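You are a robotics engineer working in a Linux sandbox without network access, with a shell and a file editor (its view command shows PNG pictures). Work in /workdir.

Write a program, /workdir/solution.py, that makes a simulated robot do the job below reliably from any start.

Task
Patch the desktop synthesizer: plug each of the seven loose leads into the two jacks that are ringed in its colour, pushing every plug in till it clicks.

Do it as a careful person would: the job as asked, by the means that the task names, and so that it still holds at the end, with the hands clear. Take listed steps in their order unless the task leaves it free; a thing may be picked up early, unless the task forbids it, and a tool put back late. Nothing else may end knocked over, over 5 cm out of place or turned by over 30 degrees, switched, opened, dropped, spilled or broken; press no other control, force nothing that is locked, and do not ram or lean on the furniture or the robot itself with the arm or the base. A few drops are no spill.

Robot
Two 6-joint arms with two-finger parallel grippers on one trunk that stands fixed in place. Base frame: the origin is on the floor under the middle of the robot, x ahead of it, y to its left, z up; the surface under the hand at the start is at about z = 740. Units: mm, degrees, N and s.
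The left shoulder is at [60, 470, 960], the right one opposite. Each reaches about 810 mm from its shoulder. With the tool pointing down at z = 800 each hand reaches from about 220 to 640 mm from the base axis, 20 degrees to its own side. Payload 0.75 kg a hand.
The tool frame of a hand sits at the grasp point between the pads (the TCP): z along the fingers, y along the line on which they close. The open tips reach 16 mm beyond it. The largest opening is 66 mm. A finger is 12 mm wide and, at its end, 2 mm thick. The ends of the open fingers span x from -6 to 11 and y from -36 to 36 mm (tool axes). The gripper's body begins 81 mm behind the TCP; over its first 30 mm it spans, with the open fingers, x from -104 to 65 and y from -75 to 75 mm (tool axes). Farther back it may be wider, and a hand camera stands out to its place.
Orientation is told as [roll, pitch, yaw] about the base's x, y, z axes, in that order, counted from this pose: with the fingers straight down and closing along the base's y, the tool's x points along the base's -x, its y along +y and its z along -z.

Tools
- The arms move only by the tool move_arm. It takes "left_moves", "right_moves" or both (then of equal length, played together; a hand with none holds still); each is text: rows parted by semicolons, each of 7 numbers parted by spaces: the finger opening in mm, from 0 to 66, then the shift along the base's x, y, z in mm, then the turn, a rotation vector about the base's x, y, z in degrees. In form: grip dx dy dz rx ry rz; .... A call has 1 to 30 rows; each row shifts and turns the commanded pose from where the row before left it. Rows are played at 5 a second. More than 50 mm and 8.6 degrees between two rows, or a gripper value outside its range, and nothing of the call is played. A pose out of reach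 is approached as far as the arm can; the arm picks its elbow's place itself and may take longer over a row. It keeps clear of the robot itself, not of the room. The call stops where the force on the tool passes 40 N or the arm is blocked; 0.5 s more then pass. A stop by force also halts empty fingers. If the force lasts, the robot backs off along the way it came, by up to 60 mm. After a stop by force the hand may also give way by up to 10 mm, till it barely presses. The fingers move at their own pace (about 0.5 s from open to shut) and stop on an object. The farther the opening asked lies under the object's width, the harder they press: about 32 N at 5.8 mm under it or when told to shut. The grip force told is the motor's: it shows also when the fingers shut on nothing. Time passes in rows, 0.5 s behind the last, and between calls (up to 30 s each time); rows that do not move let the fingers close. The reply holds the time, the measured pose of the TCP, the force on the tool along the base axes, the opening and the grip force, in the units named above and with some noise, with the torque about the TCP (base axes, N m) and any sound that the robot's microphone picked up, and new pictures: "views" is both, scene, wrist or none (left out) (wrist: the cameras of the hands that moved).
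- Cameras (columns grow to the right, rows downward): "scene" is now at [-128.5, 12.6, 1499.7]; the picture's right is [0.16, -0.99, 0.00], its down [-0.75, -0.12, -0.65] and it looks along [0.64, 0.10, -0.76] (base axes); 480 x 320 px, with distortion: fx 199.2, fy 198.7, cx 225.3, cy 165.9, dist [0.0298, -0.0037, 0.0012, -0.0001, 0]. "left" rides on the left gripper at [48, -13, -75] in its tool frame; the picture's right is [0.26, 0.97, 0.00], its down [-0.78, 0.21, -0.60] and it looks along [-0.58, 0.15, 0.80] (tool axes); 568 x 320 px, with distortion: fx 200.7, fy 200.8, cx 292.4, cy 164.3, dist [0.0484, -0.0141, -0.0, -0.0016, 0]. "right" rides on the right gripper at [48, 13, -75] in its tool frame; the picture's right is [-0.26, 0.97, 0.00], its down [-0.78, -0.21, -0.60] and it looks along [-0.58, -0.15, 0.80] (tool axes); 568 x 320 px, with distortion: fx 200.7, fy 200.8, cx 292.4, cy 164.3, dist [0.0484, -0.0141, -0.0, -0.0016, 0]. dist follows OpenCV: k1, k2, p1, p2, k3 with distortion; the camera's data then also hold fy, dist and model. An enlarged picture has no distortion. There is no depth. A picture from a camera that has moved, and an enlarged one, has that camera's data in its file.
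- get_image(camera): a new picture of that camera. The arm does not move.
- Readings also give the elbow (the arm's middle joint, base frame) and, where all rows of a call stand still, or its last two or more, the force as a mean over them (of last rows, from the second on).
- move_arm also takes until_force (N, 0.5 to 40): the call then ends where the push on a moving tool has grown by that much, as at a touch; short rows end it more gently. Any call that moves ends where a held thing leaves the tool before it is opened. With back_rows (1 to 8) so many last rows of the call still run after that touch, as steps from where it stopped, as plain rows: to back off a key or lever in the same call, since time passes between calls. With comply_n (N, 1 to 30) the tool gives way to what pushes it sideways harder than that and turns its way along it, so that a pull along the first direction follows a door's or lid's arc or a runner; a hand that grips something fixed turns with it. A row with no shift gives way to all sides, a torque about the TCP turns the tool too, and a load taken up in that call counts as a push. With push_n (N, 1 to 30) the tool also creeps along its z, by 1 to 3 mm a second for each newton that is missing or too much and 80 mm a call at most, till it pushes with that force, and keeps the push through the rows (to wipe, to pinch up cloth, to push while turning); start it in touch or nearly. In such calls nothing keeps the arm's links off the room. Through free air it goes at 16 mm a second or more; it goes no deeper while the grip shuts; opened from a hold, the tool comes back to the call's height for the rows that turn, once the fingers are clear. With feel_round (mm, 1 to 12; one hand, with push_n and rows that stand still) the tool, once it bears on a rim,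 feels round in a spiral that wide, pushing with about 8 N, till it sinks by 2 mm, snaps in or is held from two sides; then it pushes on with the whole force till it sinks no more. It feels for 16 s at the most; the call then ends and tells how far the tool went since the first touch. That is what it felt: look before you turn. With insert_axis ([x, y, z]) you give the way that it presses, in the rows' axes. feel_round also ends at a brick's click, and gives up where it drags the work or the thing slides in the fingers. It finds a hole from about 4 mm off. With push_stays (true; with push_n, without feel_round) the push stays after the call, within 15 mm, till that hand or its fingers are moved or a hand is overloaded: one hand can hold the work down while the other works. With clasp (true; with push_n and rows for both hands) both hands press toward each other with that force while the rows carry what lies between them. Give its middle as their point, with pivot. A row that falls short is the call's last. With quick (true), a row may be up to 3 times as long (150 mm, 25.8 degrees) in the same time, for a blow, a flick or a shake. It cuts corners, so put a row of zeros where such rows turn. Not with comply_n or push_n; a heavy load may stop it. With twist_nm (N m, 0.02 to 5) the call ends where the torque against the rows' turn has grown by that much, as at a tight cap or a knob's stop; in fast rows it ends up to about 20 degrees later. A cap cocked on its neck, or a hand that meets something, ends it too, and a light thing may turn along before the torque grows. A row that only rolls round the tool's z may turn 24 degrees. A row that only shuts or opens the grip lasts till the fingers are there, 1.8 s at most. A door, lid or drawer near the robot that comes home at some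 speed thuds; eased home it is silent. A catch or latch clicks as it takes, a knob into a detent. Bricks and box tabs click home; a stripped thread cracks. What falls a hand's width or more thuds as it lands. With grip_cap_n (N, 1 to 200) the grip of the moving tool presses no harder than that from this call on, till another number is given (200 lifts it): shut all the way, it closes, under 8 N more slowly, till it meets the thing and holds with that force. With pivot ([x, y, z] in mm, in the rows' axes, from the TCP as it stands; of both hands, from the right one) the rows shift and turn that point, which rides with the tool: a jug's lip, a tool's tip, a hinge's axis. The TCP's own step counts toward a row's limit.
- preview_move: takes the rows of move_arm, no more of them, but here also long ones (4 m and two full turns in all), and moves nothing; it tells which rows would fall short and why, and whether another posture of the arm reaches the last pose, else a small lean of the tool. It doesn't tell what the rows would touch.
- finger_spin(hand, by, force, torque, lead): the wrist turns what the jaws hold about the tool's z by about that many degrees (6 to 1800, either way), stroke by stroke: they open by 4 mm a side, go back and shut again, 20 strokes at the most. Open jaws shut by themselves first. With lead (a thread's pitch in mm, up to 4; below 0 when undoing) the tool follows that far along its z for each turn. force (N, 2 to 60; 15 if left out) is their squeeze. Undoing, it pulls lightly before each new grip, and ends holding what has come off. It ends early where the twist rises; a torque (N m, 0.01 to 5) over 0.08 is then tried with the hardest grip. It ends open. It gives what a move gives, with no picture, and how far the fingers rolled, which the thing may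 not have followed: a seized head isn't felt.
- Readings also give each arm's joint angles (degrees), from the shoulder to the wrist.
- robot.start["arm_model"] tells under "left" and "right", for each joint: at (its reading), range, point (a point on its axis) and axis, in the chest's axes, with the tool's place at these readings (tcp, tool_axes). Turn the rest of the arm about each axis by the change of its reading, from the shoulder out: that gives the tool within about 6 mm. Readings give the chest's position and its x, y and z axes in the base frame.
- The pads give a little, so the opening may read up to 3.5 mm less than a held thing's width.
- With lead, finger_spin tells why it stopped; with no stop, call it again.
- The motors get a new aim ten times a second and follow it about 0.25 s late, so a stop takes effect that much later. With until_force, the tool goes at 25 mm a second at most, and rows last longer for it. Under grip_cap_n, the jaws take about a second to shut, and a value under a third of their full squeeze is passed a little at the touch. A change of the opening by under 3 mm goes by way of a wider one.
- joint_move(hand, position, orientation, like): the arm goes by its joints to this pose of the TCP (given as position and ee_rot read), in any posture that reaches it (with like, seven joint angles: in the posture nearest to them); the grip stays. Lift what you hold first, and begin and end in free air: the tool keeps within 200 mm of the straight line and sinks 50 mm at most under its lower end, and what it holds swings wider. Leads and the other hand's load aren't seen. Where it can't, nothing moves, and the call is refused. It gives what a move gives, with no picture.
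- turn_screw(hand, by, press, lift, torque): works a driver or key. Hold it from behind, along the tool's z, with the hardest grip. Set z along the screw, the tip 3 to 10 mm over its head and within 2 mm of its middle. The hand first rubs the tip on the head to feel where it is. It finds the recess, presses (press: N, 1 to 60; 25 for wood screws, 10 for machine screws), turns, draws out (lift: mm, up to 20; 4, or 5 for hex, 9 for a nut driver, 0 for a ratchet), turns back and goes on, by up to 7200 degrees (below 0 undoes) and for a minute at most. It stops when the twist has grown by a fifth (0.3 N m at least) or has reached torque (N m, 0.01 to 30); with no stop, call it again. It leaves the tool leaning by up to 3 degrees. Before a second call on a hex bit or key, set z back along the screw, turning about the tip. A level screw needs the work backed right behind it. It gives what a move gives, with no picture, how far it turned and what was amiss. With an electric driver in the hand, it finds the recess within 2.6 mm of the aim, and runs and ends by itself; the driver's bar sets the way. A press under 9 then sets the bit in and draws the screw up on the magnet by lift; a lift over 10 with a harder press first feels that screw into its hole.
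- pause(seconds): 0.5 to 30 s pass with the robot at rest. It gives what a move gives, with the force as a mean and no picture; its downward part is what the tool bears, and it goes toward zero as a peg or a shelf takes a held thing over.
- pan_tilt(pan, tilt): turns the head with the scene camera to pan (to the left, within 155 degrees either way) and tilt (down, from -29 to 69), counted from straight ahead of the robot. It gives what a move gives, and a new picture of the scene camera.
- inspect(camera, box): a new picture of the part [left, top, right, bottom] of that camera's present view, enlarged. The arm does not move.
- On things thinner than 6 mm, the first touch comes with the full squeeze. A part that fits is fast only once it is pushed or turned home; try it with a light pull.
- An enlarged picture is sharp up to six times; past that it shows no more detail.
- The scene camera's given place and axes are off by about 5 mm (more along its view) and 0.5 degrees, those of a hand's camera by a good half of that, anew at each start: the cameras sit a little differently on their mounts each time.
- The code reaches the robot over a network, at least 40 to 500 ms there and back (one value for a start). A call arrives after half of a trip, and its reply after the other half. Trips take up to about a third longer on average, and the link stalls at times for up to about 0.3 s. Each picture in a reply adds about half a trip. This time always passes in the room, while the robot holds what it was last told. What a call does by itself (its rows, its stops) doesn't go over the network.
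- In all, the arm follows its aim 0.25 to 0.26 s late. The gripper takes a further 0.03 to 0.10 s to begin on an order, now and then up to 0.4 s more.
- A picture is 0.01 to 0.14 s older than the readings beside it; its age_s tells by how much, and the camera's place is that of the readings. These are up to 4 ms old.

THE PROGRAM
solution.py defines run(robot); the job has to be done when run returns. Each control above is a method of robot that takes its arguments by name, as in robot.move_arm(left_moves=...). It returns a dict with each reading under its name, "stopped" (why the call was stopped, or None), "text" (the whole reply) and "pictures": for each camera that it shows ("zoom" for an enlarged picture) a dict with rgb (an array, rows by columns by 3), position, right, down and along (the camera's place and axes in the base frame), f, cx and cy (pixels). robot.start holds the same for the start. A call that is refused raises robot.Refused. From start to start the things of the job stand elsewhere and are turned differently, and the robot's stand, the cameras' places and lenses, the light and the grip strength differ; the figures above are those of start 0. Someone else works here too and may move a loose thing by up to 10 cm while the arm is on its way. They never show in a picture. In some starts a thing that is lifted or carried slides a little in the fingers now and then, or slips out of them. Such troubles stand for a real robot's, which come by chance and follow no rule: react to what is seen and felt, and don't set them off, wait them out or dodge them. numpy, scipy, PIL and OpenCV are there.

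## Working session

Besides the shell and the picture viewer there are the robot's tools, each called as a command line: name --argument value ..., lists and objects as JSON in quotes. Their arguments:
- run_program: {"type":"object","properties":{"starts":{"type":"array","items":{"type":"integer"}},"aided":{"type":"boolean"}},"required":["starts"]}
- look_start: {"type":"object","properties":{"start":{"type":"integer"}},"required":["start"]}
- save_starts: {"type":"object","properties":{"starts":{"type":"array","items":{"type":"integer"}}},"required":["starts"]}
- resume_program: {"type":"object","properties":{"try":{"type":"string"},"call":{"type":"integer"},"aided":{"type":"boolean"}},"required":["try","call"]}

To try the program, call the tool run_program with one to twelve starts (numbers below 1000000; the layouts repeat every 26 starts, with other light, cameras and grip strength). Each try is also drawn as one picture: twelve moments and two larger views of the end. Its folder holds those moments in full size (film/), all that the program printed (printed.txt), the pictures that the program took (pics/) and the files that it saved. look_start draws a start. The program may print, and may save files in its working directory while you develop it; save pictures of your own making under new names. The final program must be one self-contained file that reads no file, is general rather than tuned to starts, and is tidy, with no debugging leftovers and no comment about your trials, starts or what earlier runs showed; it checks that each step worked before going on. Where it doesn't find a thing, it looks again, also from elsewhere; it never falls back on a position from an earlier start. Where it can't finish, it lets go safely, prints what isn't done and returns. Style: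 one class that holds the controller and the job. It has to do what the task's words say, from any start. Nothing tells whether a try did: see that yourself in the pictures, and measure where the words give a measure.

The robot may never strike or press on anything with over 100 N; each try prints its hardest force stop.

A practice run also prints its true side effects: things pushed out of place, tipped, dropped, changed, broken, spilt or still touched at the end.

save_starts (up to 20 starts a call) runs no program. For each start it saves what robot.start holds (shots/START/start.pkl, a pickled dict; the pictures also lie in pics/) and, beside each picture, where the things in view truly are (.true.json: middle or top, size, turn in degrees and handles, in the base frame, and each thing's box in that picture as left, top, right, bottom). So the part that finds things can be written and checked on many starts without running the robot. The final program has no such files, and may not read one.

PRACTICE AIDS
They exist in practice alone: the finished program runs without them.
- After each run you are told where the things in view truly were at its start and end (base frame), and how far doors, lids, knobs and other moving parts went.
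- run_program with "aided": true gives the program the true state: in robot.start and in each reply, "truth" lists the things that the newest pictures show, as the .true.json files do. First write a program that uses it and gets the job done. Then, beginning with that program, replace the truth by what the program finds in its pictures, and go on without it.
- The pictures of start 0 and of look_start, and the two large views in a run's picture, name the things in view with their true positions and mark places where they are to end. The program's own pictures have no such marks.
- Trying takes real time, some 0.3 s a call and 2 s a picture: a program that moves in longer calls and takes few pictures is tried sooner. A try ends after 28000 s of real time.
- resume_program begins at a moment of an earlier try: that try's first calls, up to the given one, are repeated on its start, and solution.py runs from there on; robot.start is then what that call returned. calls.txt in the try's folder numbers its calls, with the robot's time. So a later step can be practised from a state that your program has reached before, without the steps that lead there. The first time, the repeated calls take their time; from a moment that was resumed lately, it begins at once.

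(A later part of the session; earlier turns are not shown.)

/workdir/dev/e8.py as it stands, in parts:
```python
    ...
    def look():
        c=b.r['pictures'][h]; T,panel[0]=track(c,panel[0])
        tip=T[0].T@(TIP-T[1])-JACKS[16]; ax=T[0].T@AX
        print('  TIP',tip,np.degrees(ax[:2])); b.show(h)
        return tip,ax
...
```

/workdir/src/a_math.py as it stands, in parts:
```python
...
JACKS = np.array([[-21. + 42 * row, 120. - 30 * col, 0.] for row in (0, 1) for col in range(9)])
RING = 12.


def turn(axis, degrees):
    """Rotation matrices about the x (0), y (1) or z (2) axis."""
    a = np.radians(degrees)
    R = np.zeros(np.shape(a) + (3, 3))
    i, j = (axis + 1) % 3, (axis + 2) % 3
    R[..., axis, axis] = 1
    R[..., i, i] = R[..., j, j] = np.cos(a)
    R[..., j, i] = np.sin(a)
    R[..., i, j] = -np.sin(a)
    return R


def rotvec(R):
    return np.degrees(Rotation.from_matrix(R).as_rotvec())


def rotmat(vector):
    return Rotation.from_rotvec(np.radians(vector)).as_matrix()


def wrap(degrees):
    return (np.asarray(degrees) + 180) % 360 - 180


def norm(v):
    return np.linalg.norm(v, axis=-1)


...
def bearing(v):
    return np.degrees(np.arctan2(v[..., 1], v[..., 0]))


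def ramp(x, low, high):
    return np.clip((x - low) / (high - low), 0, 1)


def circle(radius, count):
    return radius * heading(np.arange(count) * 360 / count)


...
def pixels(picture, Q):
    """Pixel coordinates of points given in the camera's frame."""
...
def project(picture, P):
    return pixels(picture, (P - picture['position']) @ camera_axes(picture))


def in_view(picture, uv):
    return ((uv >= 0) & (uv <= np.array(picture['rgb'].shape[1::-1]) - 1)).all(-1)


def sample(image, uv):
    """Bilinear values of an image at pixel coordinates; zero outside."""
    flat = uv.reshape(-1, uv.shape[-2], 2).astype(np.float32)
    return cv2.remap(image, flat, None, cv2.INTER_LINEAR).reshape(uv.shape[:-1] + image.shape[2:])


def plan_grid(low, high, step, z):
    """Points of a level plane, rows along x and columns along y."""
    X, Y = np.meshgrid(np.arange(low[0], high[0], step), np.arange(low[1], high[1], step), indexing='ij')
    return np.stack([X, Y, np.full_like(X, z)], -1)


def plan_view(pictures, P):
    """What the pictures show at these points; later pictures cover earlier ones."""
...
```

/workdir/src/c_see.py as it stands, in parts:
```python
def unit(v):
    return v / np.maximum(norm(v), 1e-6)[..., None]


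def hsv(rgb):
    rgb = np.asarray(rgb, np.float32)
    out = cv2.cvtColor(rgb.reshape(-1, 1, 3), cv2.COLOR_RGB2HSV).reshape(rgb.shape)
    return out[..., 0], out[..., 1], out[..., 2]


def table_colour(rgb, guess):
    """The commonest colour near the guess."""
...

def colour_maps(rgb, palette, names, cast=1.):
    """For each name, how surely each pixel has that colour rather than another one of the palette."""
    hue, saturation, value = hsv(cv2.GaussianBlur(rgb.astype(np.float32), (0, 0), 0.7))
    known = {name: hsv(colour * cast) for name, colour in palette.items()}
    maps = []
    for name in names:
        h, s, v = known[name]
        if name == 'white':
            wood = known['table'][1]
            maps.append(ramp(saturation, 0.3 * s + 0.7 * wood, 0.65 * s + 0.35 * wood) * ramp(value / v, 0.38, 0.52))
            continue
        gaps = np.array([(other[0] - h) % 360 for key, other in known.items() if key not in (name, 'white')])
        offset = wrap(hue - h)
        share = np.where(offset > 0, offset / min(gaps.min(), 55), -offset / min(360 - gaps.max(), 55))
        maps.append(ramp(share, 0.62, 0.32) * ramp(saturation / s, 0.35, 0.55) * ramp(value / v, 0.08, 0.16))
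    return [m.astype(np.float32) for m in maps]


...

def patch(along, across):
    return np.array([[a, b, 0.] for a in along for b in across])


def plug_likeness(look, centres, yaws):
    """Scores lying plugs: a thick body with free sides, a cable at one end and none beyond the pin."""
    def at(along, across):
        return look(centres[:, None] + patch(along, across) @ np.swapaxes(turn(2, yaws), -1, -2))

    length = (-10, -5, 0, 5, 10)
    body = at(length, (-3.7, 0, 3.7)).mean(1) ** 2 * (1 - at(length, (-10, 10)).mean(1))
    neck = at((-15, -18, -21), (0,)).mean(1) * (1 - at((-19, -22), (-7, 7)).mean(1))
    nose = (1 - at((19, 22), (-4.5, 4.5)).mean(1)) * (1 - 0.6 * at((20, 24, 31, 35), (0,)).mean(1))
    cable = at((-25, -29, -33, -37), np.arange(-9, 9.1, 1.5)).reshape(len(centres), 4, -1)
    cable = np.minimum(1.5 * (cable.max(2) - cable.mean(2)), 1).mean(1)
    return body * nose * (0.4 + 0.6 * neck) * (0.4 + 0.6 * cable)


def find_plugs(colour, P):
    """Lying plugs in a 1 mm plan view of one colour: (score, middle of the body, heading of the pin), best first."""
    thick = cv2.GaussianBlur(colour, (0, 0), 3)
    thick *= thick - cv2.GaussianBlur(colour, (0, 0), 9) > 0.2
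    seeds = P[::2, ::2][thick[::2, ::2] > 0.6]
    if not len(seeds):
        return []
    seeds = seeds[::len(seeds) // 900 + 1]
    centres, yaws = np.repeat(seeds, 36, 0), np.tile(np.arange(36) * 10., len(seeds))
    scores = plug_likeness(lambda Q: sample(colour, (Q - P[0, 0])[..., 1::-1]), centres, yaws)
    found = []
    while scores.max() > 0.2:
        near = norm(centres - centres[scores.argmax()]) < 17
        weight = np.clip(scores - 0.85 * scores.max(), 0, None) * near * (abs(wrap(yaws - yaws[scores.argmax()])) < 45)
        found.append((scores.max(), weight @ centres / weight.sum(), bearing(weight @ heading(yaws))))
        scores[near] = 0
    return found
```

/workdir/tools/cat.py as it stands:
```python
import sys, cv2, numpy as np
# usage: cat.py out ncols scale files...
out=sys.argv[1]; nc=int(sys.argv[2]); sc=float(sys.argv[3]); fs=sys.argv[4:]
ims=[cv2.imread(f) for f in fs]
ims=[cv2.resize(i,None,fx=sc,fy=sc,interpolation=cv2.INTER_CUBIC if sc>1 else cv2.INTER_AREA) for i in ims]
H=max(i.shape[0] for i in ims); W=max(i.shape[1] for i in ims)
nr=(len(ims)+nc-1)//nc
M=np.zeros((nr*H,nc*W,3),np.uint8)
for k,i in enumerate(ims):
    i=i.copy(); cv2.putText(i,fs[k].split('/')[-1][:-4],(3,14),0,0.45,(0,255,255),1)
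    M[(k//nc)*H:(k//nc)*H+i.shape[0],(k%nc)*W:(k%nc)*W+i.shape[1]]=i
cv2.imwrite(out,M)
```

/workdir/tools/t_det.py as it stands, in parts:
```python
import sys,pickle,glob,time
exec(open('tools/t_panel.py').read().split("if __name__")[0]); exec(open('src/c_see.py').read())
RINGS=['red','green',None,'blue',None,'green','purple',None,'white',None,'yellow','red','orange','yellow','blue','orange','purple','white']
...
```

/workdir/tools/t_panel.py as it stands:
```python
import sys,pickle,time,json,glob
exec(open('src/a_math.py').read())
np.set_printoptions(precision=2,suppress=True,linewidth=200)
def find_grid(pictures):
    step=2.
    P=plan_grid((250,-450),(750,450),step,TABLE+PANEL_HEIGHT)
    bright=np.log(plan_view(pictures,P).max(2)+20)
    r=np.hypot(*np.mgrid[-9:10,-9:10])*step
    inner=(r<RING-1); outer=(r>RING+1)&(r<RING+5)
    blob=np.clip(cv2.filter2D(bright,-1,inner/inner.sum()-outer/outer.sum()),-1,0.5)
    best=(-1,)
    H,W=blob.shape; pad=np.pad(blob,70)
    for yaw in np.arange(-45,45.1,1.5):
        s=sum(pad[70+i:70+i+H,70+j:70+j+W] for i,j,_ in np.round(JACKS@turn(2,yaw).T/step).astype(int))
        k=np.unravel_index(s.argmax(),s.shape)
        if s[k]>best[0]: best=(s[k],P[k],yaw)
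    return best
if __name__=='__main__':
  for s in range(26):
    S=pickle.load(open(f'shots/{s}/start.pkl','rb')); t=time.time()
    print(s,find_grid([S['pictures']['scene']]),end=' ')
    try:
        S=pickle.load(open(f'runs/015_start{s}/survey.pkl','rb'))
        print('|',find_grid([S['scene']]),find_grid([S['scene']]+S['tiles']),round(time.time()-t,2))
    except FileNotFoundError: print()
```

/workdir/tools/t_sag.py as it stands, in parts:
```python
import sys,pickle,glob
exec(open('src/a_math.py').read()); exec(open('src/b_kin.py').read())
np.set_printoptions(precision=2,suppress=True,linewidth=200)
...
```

View /workdir/tmp/a.png

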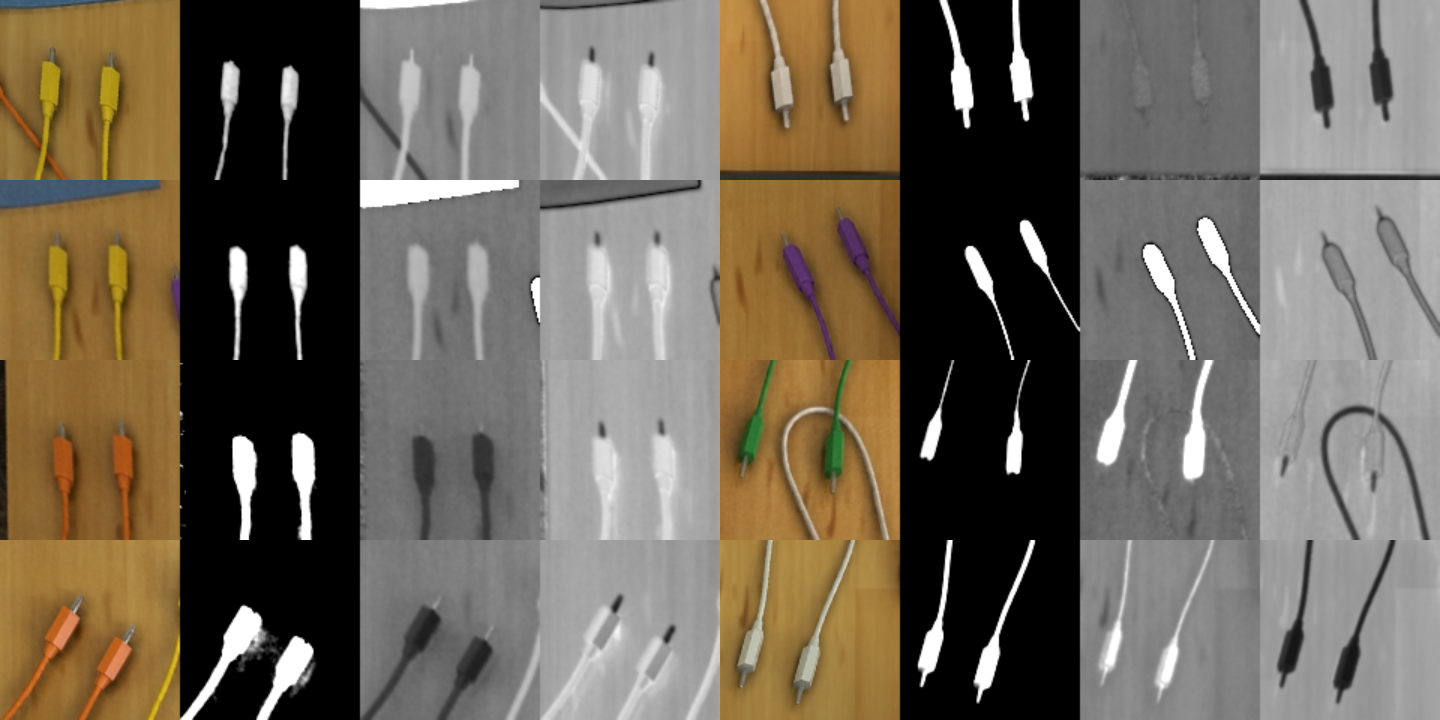

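```bash
cd /workdir; python3 - <<'EOF'
s=open('src/c_see.py').read()
a=s.index('def colour_maps'); b=s.index('def patch')
s=s[:a]+'''def hue_window(hue, own, others):
    """One at the own hue, falling to zero about halfway to the nearest other hue on either side."""
    gaps = (np.array(others) - own) % 360
    offset = wrap(hue - own)
    return ramp(np.where(offset > 0, offset / min(gaps.min(), 75), -offset / min(360 - gaps.max(), 75)), 0.62, 0.36)


def lead_map(rgb, palette, name):
    """Two channels for a view of the table: the lead's colour, and the grey of a pin."""
    cast = table_colour(rgb, palette['table']) / palette['table']
    hue, saturation, value = hsv(cv2.GaussianBlur(rgb.astype(np.float32), (0, 0), 0.7))
    known = {key: hsv(colour * cast) for key, colour in palette.items()}
    hues = {key: h - BOUNCE_HUE * (key in ('orange', 'yellow')) for key, (h, _, _) in known.items() if key != 'white'}
    grey = ramp(saturation / known['table'][1], 0.85, 0.6)
    light = value / known[name][2]
    if name == 'white':
        colour = ramp(saturation / known['table'][1], 0.75, 0.55) * ramp(light, 0.33, 0.47)
    else:
        least = 0.3 if name == 'orange' else 0.08
        colour = hue_window(hue, hues.pop(name), list(hues.values()))
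        colour *= ramp(saturation / known[name][1], 0.35, 0.55) * ramp(light, least, 1.6 * least)
    return np.dstack([colour, grey]).astype(np.float32)


'''+s[b:]
a=s.index('def plug_likeness'); b=s.index('def find_plugs')
s=s[:a]+'''def plug_likeness(look, centres, yaws):
    """Scores lying plugs: a thick body with free sides, a cable at one end and a pin at the other."""
    def at(along, across, channel=0):
        return look(centres[:, None] + patch(along, across) @ np.swapaxes(turn(2, yaws), -1, -2))[..., channel]

    length = (-10, -5, 0, 5, 10)
    body = at(length, (-3.5, 0, 3.5)).mean(1) ** 2 * (1 - at(length, (-10, 10)).mean(1))
    neck = at((-15, -18, -21), (0,)).mean(1) * (1 - at((-19, -22), (-7, 7)).mean(1))
    nose = (1 - at((19, 22), (-5, 5)).mean(1)) * (1 - 0.7 * at((31, 35), (-1.5, 1.5)).mean(1))
    pin = np.clip(1.5 * at((18, 20, 22), (0,), 1).mean(1) - at((19, 22), (-5, 5), 1).mean(1), 0, 1)
    cable = at((-25, -29, -33, -37), np.arange(-9, 9.1, 1.5)).reshape(len(centres), 4, -1)
    cable = np.minimum(1.5 * (cable.max(2) - cable.mean(2)), 1).mean(1)
    return body * nose * (0.4 + 0.6 * neck) * (0.4 + 0.6 * cable) * (0.5 + 0.5 * pin)


'''+s[b:]
s=s.replace('''def find_plugs(colour, P):''','''def find_plugs(maps, P):''').replace('''    thick = cv2.GaussianBlur(colour, (0, 0), 3)
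    thick *= thick - cv2.GaussianBlur(colour, (0, 0), 9) > 0.2''','''    thick = cv2.GaussianBlur(maps[..., 0], (0, 0), 3)
    thick *= thick - cv2.GaussianBlur(maps[..., 0], (0, 0), 9) > 0.2''').replace('sample(colour, (Q','sample(maps, (Q').replace('scores.max() > 0.2','scores.max() > 0.3')
open('src/c_see.py','w').write(s)
s=open('src/a_math.py').read().replace('RING = 12.\n','RING = 12.\nBOUNCE_HUE = 4.  # light thrown back by the wood shifts warm colours this far toward red\n'); open('src/a_math.py','w').write(s)
EOF
python3 tools/t_det.py 2 4 5
```

```text
0: r [1.0, 0.95] o [1.0, 1.0] y [0.97, 0.96] g [0.88, 0.79, 0.35, 0.34] b [1.0, 1.0] p [0.83, 0.75] w [1.0, 0.98, 0.32, 0.31] 1.2
3: r [0.94, 0.93] o [1.0, 0.97] y [1.0, 1.0] g [1.0, 1.0, 0.39, 0.35] b [1.0, 0.97, 0.55, 0.46] p [1.0, 1.0] w [1.0, 0.98, 0.39, 0.34, 0.3] 1.2
4: r [1.0, 1.0] o [1.0, 0.98, 0.34] y [1.0, 1.0] g [0.99, 0.85, 0.43, 0.37] b [0.95, 0.93] p [1.0, 1.0] w [1.0, 1.0, 0.44, 0.41, 0.3] 1.2
5: r [1.0, 1.0] o [1.0, 0.99, 0.33] y [1.0, 1.0] g [0.93, 0.88, 0.42, 0.4] b [0.98, 0.97, 0.31] p [1.0, 1.0] w [0.97, 0.84, 0.44, 0.35] 1.1
7: r [1.0, 1.0] o [1.0, 1.0] y [1.0, 1.0] g [0.99, 0.97, 0.36] b [1.0, 1.0] p [1.0, 1.0] w [1.0, 0.96, 0.37, 0.37, 0.31] 1.2
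9: r [0.95, 0.95] o [1.0, 0.97, 0.31] y [1.0, 0.98] g [0.97, 0.72, 0.39, 0.38] b [1.0, 1.0, 0.54, 0.36] p [0.87, 0.8] w [1.0, 1.0, 0.44, 0.35] 1.2
11: r [0.94, 0.91] o [0.95, 0.91, 0.36] y [1.0, 1.0] g [1.0, 1.0, 0.39, 0.38, 0.31] b [1.0, 1.0, 0.55, 0.31] p [1.0, 0.98] w [0.92, 0.82, 0.55, 0.37, 0.34, 0.3] 1.2
14: r [1.0, 1.0] o [1.0, 1.0, 0.4] y [0.96, 0.82] g [0.94, 0.88] b [1.0, 0.99] p [0.87, 0.8] w [1.0, 0.92, 0.44, 0.33] 1.2
18: r [1.0, 0.9] o [0.98, 0.73, 0.31] y [1.0, 1.0] g [1.0, 0.99, 0.37, 0.36] b [1.0, 0.98, 0.57] p [1.0, 0.98] w [1.0, 1.0, 0.38, 0.37] 1.2
22: r [1.0, 1.0] o [1.0, 0.99] y [1.0, 1.0] g [0.91, 0.9, 0.41, 0.35] b [1.0, 1.0, 0.32] p [0.99, 0.99] w [1.0, 0.99, 0.36] 1.2
```

```bash
cd /workdir; python3 - <<'EOF'
import cv2,numpy as np
P='runs/012_start0/pics/'
ims=[cv2.imread(P+f) for f in ('058_zoom.png','054_left.png','059_left.png','066_left.png')]
ims=[(255*(i/255.)**0.7).astype(np.uint8) for i in ims]
cv2.imwrite('tmp/a.png',np.vstack([np.hstack(ims[:2]),np.hstack(ims[2:])]))
EOF
cat runs/012_start0/pics/058_zoom.json | tr -d ' \n'; ls runs/011_start0/pics runs/010_start0/pics | grep png | tr '\n' ' '
```

```text
{"position":[394.2,-49.5,831.0],"right":[0.2414,0.9537,-0.1795],"down":[0.1775,0.1385,0.9743],"along":[0.9541,-0.2671,-0.1359],"f":883.4,"cx":228.9,"cy":540.5,"age_s":0.033}012_left.png 012_scene.png 015_left.png 016_left.png 017_left.png 019_left.png 020_left.png 021_left.png 022_left.png 023_left.png 025_zoom.png 027_left.png 029_scene.png 030_zoom.png 031_left.png 032_scene.png 033_zoom.png 032_left.png 039_right.png 042_left.png 042_scene.png 043_right.png 044_zoom.png 045_scene.png 046_zoom.png 048_left.png 048_scene.png 049_zoom.png 050_right.png 051_zoom.png Traceback (most recent call last):
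  File "<stdin>", line 5, in <module>
    return _nx.concatenate(arrs, 1, dtype=dtype, casting=casting)
           ~~~~~~~~~~~~~~~^^^^^^^^^^^^^^^^^^^^^^^^^^^^^^^^^^^^^^^
ValueError: all the input array dimensions except for the concatenation axis must match exactly, but along dimension 0, the array at index 0 has size 319 and the array at index 1 has size 320
```

View /workdir/tmp/a.png

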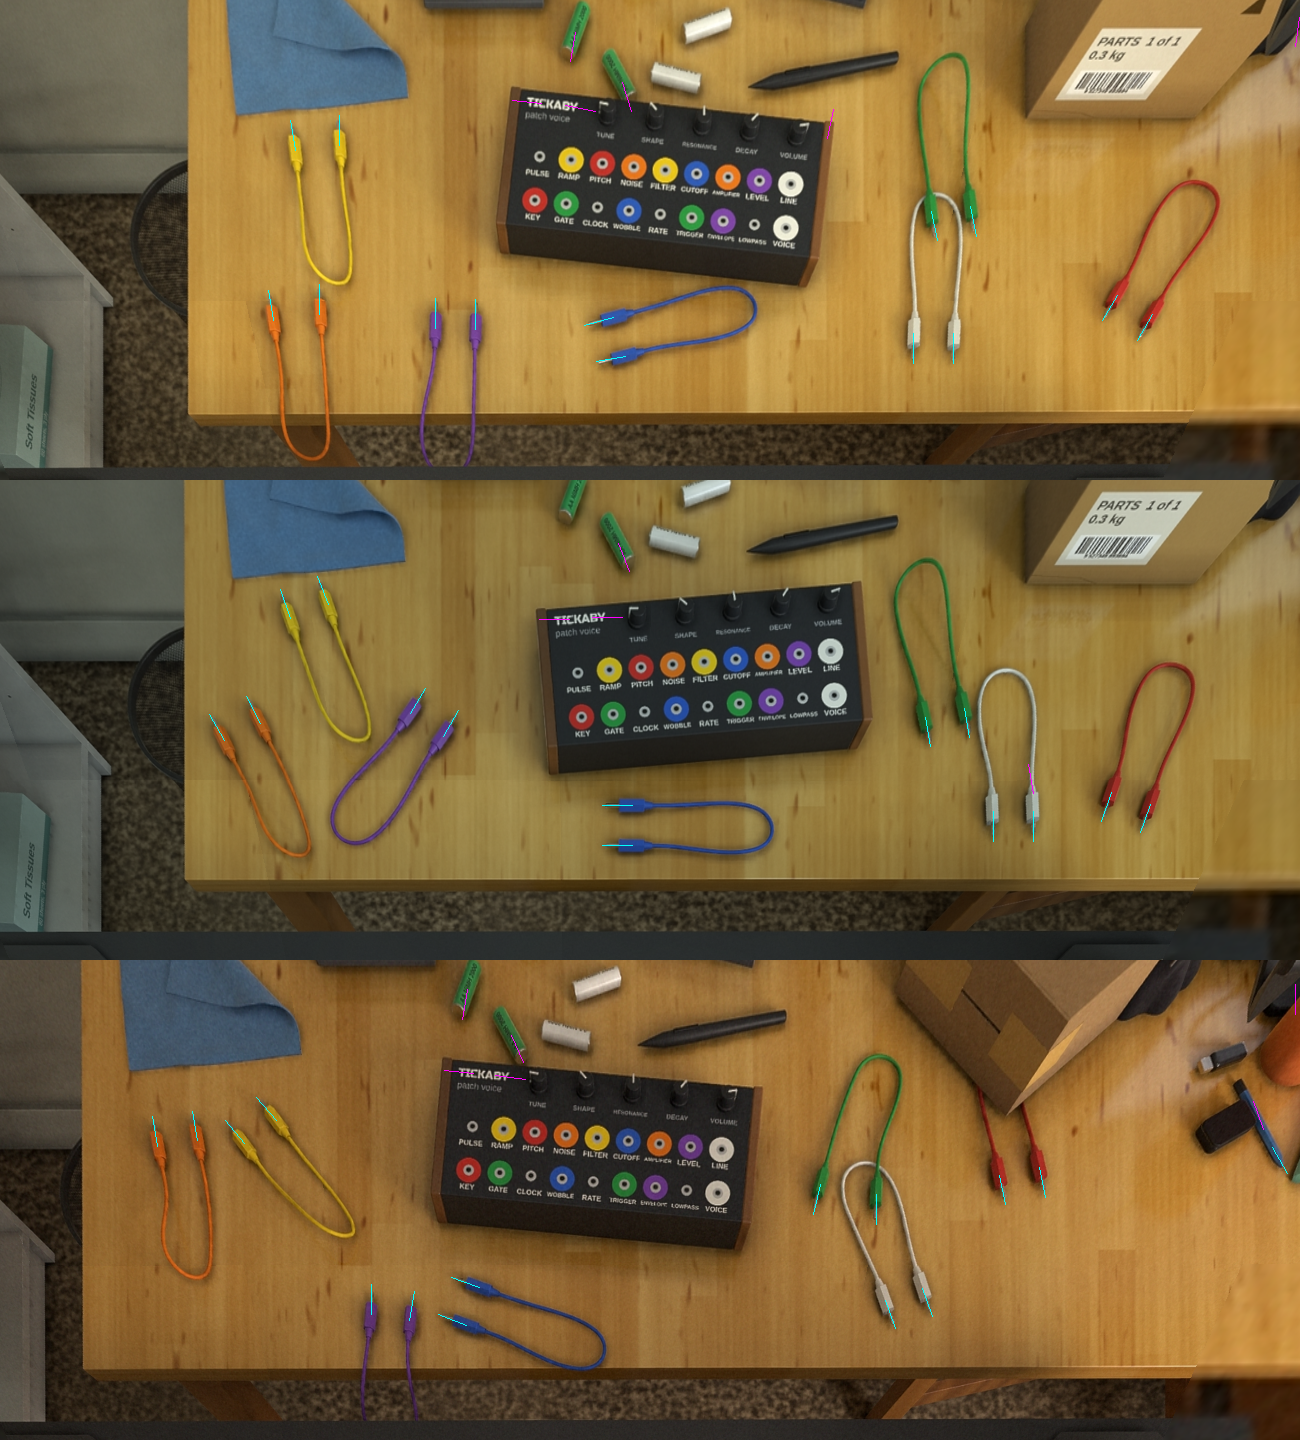

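```bash
cd /workdir; P=runs/012_start0/pics; python3 tools/cat.py tmp/a.png 2 1 $P/058_zoom.png $P/054_left.png $P/059_left.png $P/066_left.png; python3 -c "
import cv2,numpy as np
i=cv2.imread('tmp/a.png'); cv2.imwrite('tmp/a.png',(255*(i/255.)**0.7).astype(np.uint8))"
```

```text
(no output)
```

View /workdir/tmp/a.png

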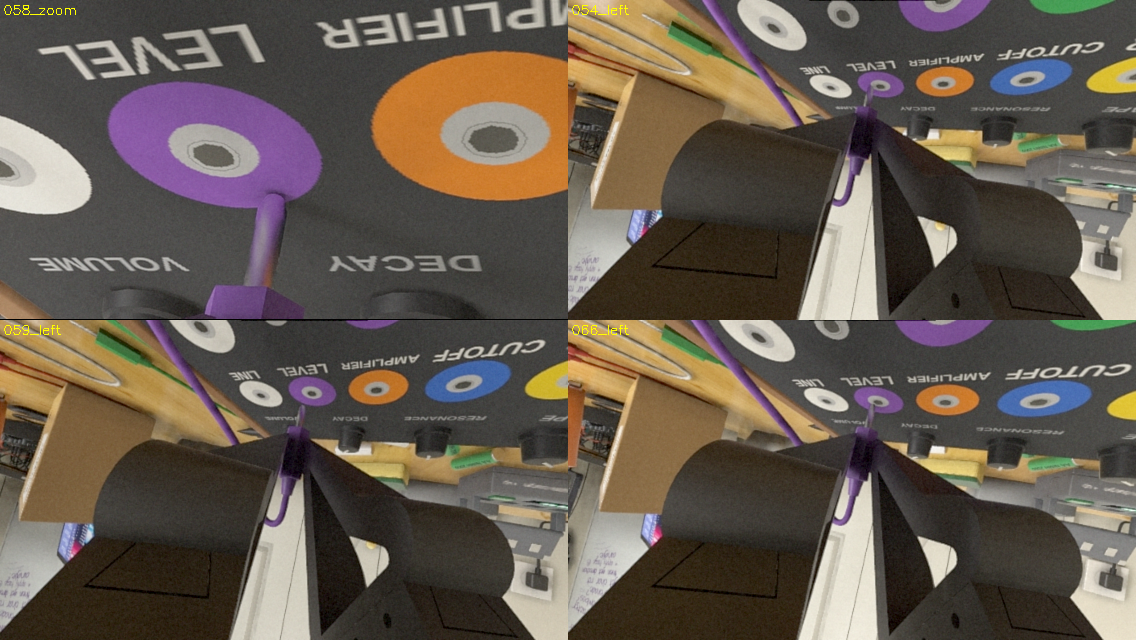

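```bash
cd /workdir; python3 - <<'EOF'
s=open('src/a_math.py').read()
a=s.index('HANDS ='); b=s.index('def turn')
s=s[:a]+'''# The robot.
HANDS = ('left', 'right')
SHOULDER = {'left': np.array([60., 470., 960.]), 'right': np.array([60., -470., 960.])}
JOINT_SIGNS = {'left': np.array([-1, 1, 1, -1, 1, -1]), 'right': np.ones(6)}
TOOL_DOWN = np.diag([-1., 1., -1.])
UPPER_ARM, UPPER_ARM_ANGLE = np.hypot(300, 59.55), np.degrees(np.arctan2(59.55, 300))
FOREARM, HAND_LENGTH = 300., 199.7
FRICTION = np.array([0.33, 0.56, 0.42, 0.04, 0.08, 0.2])  # degrees that a moving joint trails its command
STAND_FRONT, STAND_TOP = 176., 835.
TABLE = 740.
UP = np.array([0., 0., 1.])
WORKSPACE = np.array([[200., -730.], [690., 590.]])

# The synthesizer, about the middle of its jacks: x toward the knobs, y to the left.
PANEL_HEIGHT = 43.
JACKS = np.array([[-21. + 42 * row, 120. - 30 * col, 0.] for row in (0, 1) for col in range(9)])
RING = 12.
HUES = {'red': 2, 'orange': 25, 'yellow': 50, 'green': 128, 'blue': 222, 'purple': 278}
BOUNCE_HUE = 4.  # light thrown back by the wood shifts warm colours this far toward red

# A plug, along its axis from the middle of its body.
TIP, FRONT, GRIP, TAIL = 27., 13., -7., -21.
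PLUG_RADIUS = 5.3
LEAD_HANG = 355.  # from the grip on one plug to the tip of the other
SLACK = 165.  # a lying plug this near to its mate's jack is not dragged


'''+s[b:]
open('src/a_math.py','w').write(s)
EOF
cat > src/b_kin.py <<'EOF'


def forward(hand, q):
    """Tool position and axes for joint angles (waist, shoulder, elbow, forearm roll, pitch, roll)."""
    R = turn(2, q[..., 0])
    p = SHOULDER[hand] + (R @ turn(1, q[..., 1] + UPPER_ARM_ANGLE))[..., 2] * UPPER_ARM
    R = R @ turn(1, q[..., 1] + q[..., 2])
    p = p + R[..., 2] * FOREARM
    R = R @ wrist_axes(q[..., 3:])
    return p + R[..., 2] * HAND_LENGTH, R


def wrist_axes(wrist):
    return turn(2, wrist[..., 0]) @ turn(1, wrist[..., 1]) @ turn(2, wrist[..., 2])


def arm_angles(hand, position, point):
    """Waist, shoulder and elbow that bring a point of the forearm's frame nearest to a position."""
    w = position - SHOULDER[hand]
    radius = np.sqrt(np.maximum(norm(w[..., :2]) ** 2 - point[..., 1] ** 2, 1))
    length = np.hypot(point[..., 0], point[..., 2])
    bend = np.arccos(np.clip((radius ** 2 + w[..., 2] ** 2 - UPPER_ARM ** 2 - length ** 2) / (2 * UPPER_ARM * length), -1, 1))
    lean = np.arctan2(radius, w[..., 2]) - np.arctan2(length * np.sin(bend), UPPER_ARM + length * np.cos(bend))
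    return np.stack([bearing(w) - np.degrees(np.arctan2(point[..., 1], radius)), np.degrees(lean) - UPPER_ARM_ANGLE,
                     np.degrees(bend - np.arctan2(point[..., 0], point[..., 2])) + UPPER_ARM_ANGLE], -1)


def inverse(hand, p, R):
    """Joint angles for a tool pose, with the elbow up and a positive wrist pitch."""
    arm = arm_angles(hand, p - R[..., 2] * HAND_LENGTH, UP * FOREARM)
    M = np.swapaxes(turn(2, arm[..., 0]) @ turn(1, arm[..., 1] + arm[..., 2]), -1, -2) @ R
    wrist = [bearing(M[..., 2]), np.degrees(np.arccos(np.clip(M[..., 2, 2], -1, 1))),
             np.degrees(np.arctan2(M[..., 2, 1], -M[..., 2, 0]))]
    return np.concatenate([arm, np.stack(wrist, -1)], -1)


def steer(hand, point, position, wrist):
    """Joint angles that bring a point of the tool to a position with the wrist's angles given."""
    offset = UP * FOREARM + wrist_axes(wrist) @ (UP * HAND_LENGTH + point)
    return np.concatenate([arm_angles(hand, position, offset), wrist], -1)


def sag(q):
    """What has to be added to joint angles so that the soft joints come to rest there."""
    forearm = turn(1, q[1] + q[2])
    moment = np.cross(UP, (forearm @ wrist_axes(q[3:]))[:, 2])
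    upper, lower = np.sin(np.radians(q[1] + UPPER_ARM_ANGLE)), forearm[0, 2]
    return -np.array([0, 0.25 * upper + 0.85 * lower + 0.27 * moment[1], 0.66 * lower,
                      moment @ forearm[:, 2], 0.32 * moment @ (forearm @ turn(2, q[3]))[:, 1], 0])


def strain(q):
    """Cost of a posture: it rises toward the joints' ends and the straight wrist, and is infinite past them."""
    parts = np.stack([ramp(q[..., 1], 60, 68.5), ramp(q[..., 2], 55, 34), ramp(q[..., 2], 150, 165),
                      ramp(abs(q[..., 3]), 145, 165), ramp(q[..., 4], 27, 13), ramp(q[..., 4], 100, 118),
                      ramp(abs(q[..., 5]), 150, 166)])
    return np.where(parts.max(0) < 1, (parts ** 2).sum(0), np.inf)


def tool_axes(azimuth, tilt, roll, lean=0.):
    """Fingers tilted from straight down toward the azimuth; at roll 0 the hand camera is underneath."""
    return turn(2, azimuth) @ turn(0, lean) @ turn(1, 180 - np.asarray(tilt)) @ turn(2, roll)


def grip_point(R):
    """Where a lying plug's axis crosses the pads when the fingertips touch the table with these axes."""
    rise = R[..., 2, 0]
    return np.stack([5 - 4.4 * rise, 0 * rise, 10.7 + 1.6 * abs(rise)], -1)


def hand_points(gap):
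    """Points on the outline of the fingers, the gripper, its cameras and the wrist, in tool axes."""
    fingers = [(x, side * (gap / 2 + y), z) for side in (-1, 1)
               for xs, thickness, z in (((-1, 11), 2, 16), ((-8, 13), 7, 2), ((-14, 17), 12, -12), ((-21, 22), 17, -27),
                                        ((-28, 28), 22, -42), ((-18, 18), 22, -70))
               for x in xs for y in (0, thickness)]
    bar = [(x, y, z) for x, z in ((-16, -76), (16, -76), (-16, -100), (16, -100)) for y in (-75, -50, 50, 75)]
    body = [(x, y, z) for y in (-21, 0, 21) for x, z in ((-104, -95), (-106, -112), (-82, -102), (-60, -108), (-80, -135),
                                                          (48, -72), (65, -81), (60, -100), (-30, -150), (30, -150))]
    return np.array(fingers + bar + body, float)


def upper_hull(y):
    """The least concave sequence that is nowhere under y."""
    corners = []
    for k in range(len(y)):
        while len(corners) > 1 and ((y[corners[-1]] - y[corners[-2]]) * (k - corners[-2])
                                    <= (y[k] - y[corners[-2]]) * (corners[-1] - corners[-2])):
            corners.pop()
        corners.append(k)
    return np.interp(np.arange(len(y)), corners, y[corners])


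def paced(hand, path, speed):
    """Rows along a dense joint path, at most speed mm apart, that start and end gently."""
    p, R = forward(hand, path)
    steps = np.max([norm(np.diff(p, axis=0)) / speed, norm(rotvec(R[1:] @ np.swapaxes(R[:-1], 1, 2))) / 8,
                    abs(np.diff(path, axis=0)).max(1) / 11], 0)
    done = np.r_[0, np.cumsum(steps + 1e-9)]
    k = np.arange(int(np.ceil(done[-1] + 1.1)))
    share = np.minimum(np.minimum(0.6 * (k + 1), 0.3 + 0.45 * k[::-1]), 1)
    marks = np.cumsum(share) / share.sum() * done[-1]
    return np.stack([np.interp(marks, done, joint) for joint in path.T], -1)
EOF
cat >> src/c_see.py <<'EOF'


def plug_outline(eye, step, low, shape):
    """The plug's coloured parts as seen from a point, drawn on the plane through its axis."""
    drawn = np.zeros(shape, np.uint8)
    for rims in (((FRONT, 5.5), (-FRONT, 5.5)), ((-FRONT, 3.4), (TAIL, 2.4)), ((TAIL, 1.6), (TAIL - 8, 1.6))):
        P = np.vstack([np.roll(circle(radius, 12), 1, 1) + [along, 0, 0] for along, radius in rims])
        flat = eye + (P - eye) * (eye[2] / (eye[2] - P[:, 2:]))
        corners = np.round((flat[:, 1::-1] - low[::-1]) / step * 16).astype(np.int32)
        cv2.fillConvexPoly(drawn, cv2.convexHull(corners), 255, cv2.LINE_8, 4)
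    return drawn.astype(np.float32) / 255


def fit_plug(picture, colour, middle, axes, reach, start=TAIL - 3, depth=8.):
    """Lays the plug's outline, from start forward, over a colour map. Gives its middle, its turn and the misfit."""
    step, low, high = 0.25, np.array([start, -9.]), np.array([FRONT + 8, 9.1])
    grid = plan_grid(low, high, step, 0.)
    outline = plug_outline((picture['position'] - middle) @ axes, step, low, grid.shape[:2])
    outline = cv2.GaussianBlur(outline, (0, 0), 0.6 / step)
    scale = picture['f'] / ((middle - picture['position']) @ picture['along'])
    colour = cv2.GaussianBlur(colour, (0, 0), 0.5 * scale)
    wide = plan_grid(low - reach, high + reach, step, 0.)
    misfits = cv2.matchTemplate(sample(colour, project(picture, middle + wide @ axes.T)), outline, cv2.TM_SQDIFF)
    shift = np.array(np.unravel_index(misfits.argmin(), misfits.shape)) * step - reach
    sight = unit(middle + axes[:, :2] @ shift - picture['position'])
    grid, outline = grid[::3, ::3], outline[::3, ::3]

    def centre(x):
        return middle + axes[:, :2] @ (shift + x[:2]) + sight * x[3]

    def residuals(x):
        seen = sample(colour, project(picture, centre(x) + grid @ (axes @ turn(2, x[2])).T))
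        return np.r_[(seen - outline).ravel(), x[2] / 10, x[3] / depth]

    def slopes(x):
        return np.array([(residuals(x + d) - residuals(x - d)) / (2 * d.sum()) for d in np.diag([0.2, 0.2, 1, 1.5])]).T

    x = least_squares(residuals, np.zeros(4), slopes, loss='soft_l1', f_scale=0.3, x_scale=[1, 1, 4, 8], max_nfev=12).x
    return centre(x), x[2], np.abs(residuals(x)[:-2]).sum() / outline.sum()


def find_grid(pictures):
    """The pose of the field of jacks, as bright discs on a dark panel, and how well it shows."""
    step, pad = 2., 70
    P = plan_grid(WORKSPACE[0], WORKSPACE[1], step, TABLE + PANEL_HEIGHT)
    radius = np.hypot(*np.mgrid[-9:10, -9:10]) * step
    inner, outer = radius < RING - 1, (radius > RING + 1) & (radius < RING + 5)
    discs = cv2.filter2D(np.log(plan_view(pictures, P).max(2) + 20), -1, inner / inner.sum() - outer / outer.sum())
    rows, columns = discs.shape
    discs = np.pad(np.clip(discs, -1, 0.5), pad)
    best = (-np.inf, None)
    for yaw in np.arange(-45, 45.1, 1.5):
        offsets = np.round(JACKS @ turn(2, yaw).T / step).astype(int) + pad
        score = sum(discs[i:i + rows, j:j + columns] for i, j, _ in offsets)
        if score.max() > best[0]:
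            best = (score.max(), (turn(2, yaw), P[np.unravel_index(score.argmax(), score.shape)]))
    return best[1], best[0] / len(JACKS)


def ring_maps(rgb, palette):
    """For a view of the panel: a map of each ring colour and of the dark ground."""
    hue, saturation, value = hsv(cv2.GaussianBlur(rgb.astype(np.float32), (0, 0), 0.7))
    known = {name: hsv(colour) for name, colour in palette.items() if name != 'table'}
    light = value / np.median([v for _, _, v in known.values()])
    maps = {'dark': ramp(light, 0.55, 0.4) * ramp(saturation, 0.55, 0.4)}
    for name, (h, s, _) in known.items():
        if name == 'white':
            maps[name] = ramp(saturation, 0.42, 0.3) * ramp(light, 0.42, 0.6)
        else:
            others = [other[0] for key, other in known.items() if key not in (name, 'white')]
            maps[name] = hue_window(hue, h, others) * ramp(saturation / s, 0.45, 0.65) * ramp(light, 0.12, 0.22)
    return {name: m.astype(np.float32) for name, m in maps.items()}


def nudged(pose, change, pivot):
    """A pose after shifts and turns (six numbers each) about a pivot."""
    R = rotmat(change[..., 3:])
    return R @ pose[0], R @ (pose[1] - pivot) + pivot + change[..., :3]


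def seek_rings(picture, maps, rings, pose, pivot, spread):
    """A rough pose of the panel by random search about a guess."""
    names = list(maps)
    stack = np.stack([np.pad(maps[name], 1) for name in names])
    points = np.vstack([JACKS[jack] + circle(r, 8) for jack in rings for r in (RING - 3, RING + 2.3)])
    layers = np.repeat([names.index(key) for name in rings.values() for key in (name, 'dark')], 8)
    weights = np.tile(np.repeat([1, 0.3], 8), len(rings))
    random, mean, covariance = np.random.default_rng(0), np.zeros(6), np.diag(spread ** 2)
    for count in (2500, 2000) + (600,) * 7:
        changes = random.multivariate_normal(mean, covariance, count)
        R, t = nudged(pose, changes, pivot)
        uv = project(picture, points @ np.swapaxes(R, 1, 2) + t[:, None])
        u, v = (np.clip(uv[..., k] + 1.5, 0, stack.shape[2 - k] - 1).astype(int) for k in (0, 1))
        scores = stack[layers, v, u] @ weights - 0.5 * ((changes / spread) ** 2).sum(1)
        best = changes[np.argsort(-scores)[:50]]
        mean, covariance = best.mean(0), np.cov(best.T) * 1.5 + np.diag((spread * 0.02) ** 2)
    return nudged(pose, mean, pivot)


def ring_edges(picture, maps, rings, pose, reach):
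    """Where the rings' outer edges show: their jacks, outward directions and pixels."""
    value, outward = picture['rgb'].max(2).astype(np.float32), circle(1, 48)
    radii, found = RING + np.linspace(-reach - 0.8, reach + 0.8, 41), []
    for jack, name in rings.items():
        uv = project(picture, (JACKS[jack] + outward[:, None] * radii[:, None]) @ pose[0].T + pose[1])
        inside, dark = sample(maps[name], uv), sample(maps['dark'], uv)
        fall = cv2.GaussianBlur(-np.diff(sample(value, uv)), (7, 1), 1.5)
        for k in np.flatnonzero(in_view(picture, uv).all(1)):
            m = fall[k, 4:-4].argmax() + 4
            if min(inside[k, :m].max(), dark[k, m + 1:].max()) > 0.7 and fall[k, m] > 0:
                weight = np.clip(fall[k, m - 4:m + 5] - 0.4 * fall[k, m], 0, None)
                at = m + 0.5 + weight @ np.arange(-4, 5) / weight.sum()
                found.append([*JACKS[jack], *outward[k], *(np.interp(at, np.arange(41), side) for side in uv[k].T)])
    return np.split(np.array(found).reshape(-1, 8), [3, 6], 1)


def fit_rings(picture, maps, rings, pose, pivot, spread):
    """The exact pose of the panel from its rings' edges, and how many edge points agree with it."""
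    for reach in (2.5, 1.2):
        centres, outward, seen = ring_edges(picture, maps, rings, pose, reach)
        if len(seen) < 25:
            return pose, 0
        ahead, behind = (project(picture, (centres + RING * outward + side * np.cross(UP, outward)) @ pose[0].T + pose[1])
                         for side in (0.1, -0.1))
        normals = unit(ahead - behind)[:, ::-1] * [1, -1]

        def residuals(x):
            R, t = nudged(pose, x[:6], pivot)
            off = project(picture, (centres + (RING + x[6]) * outward) @ R.T + t) - seen
            return np.r_[(off * normals).sum(1), 0.5 * x[:6] / spread, 2 * x[6]]

        fit = least_squares(residuals, np.zeros(7), loss='cauchy', f_scale=0.7, max_nfev=20)
        pose = nudged(pose, fit.x[:6], pivot)
    return pose, int((abs(fit.fun[:-7]) < 1).sum())
EOF
```

```text
(no output)
```

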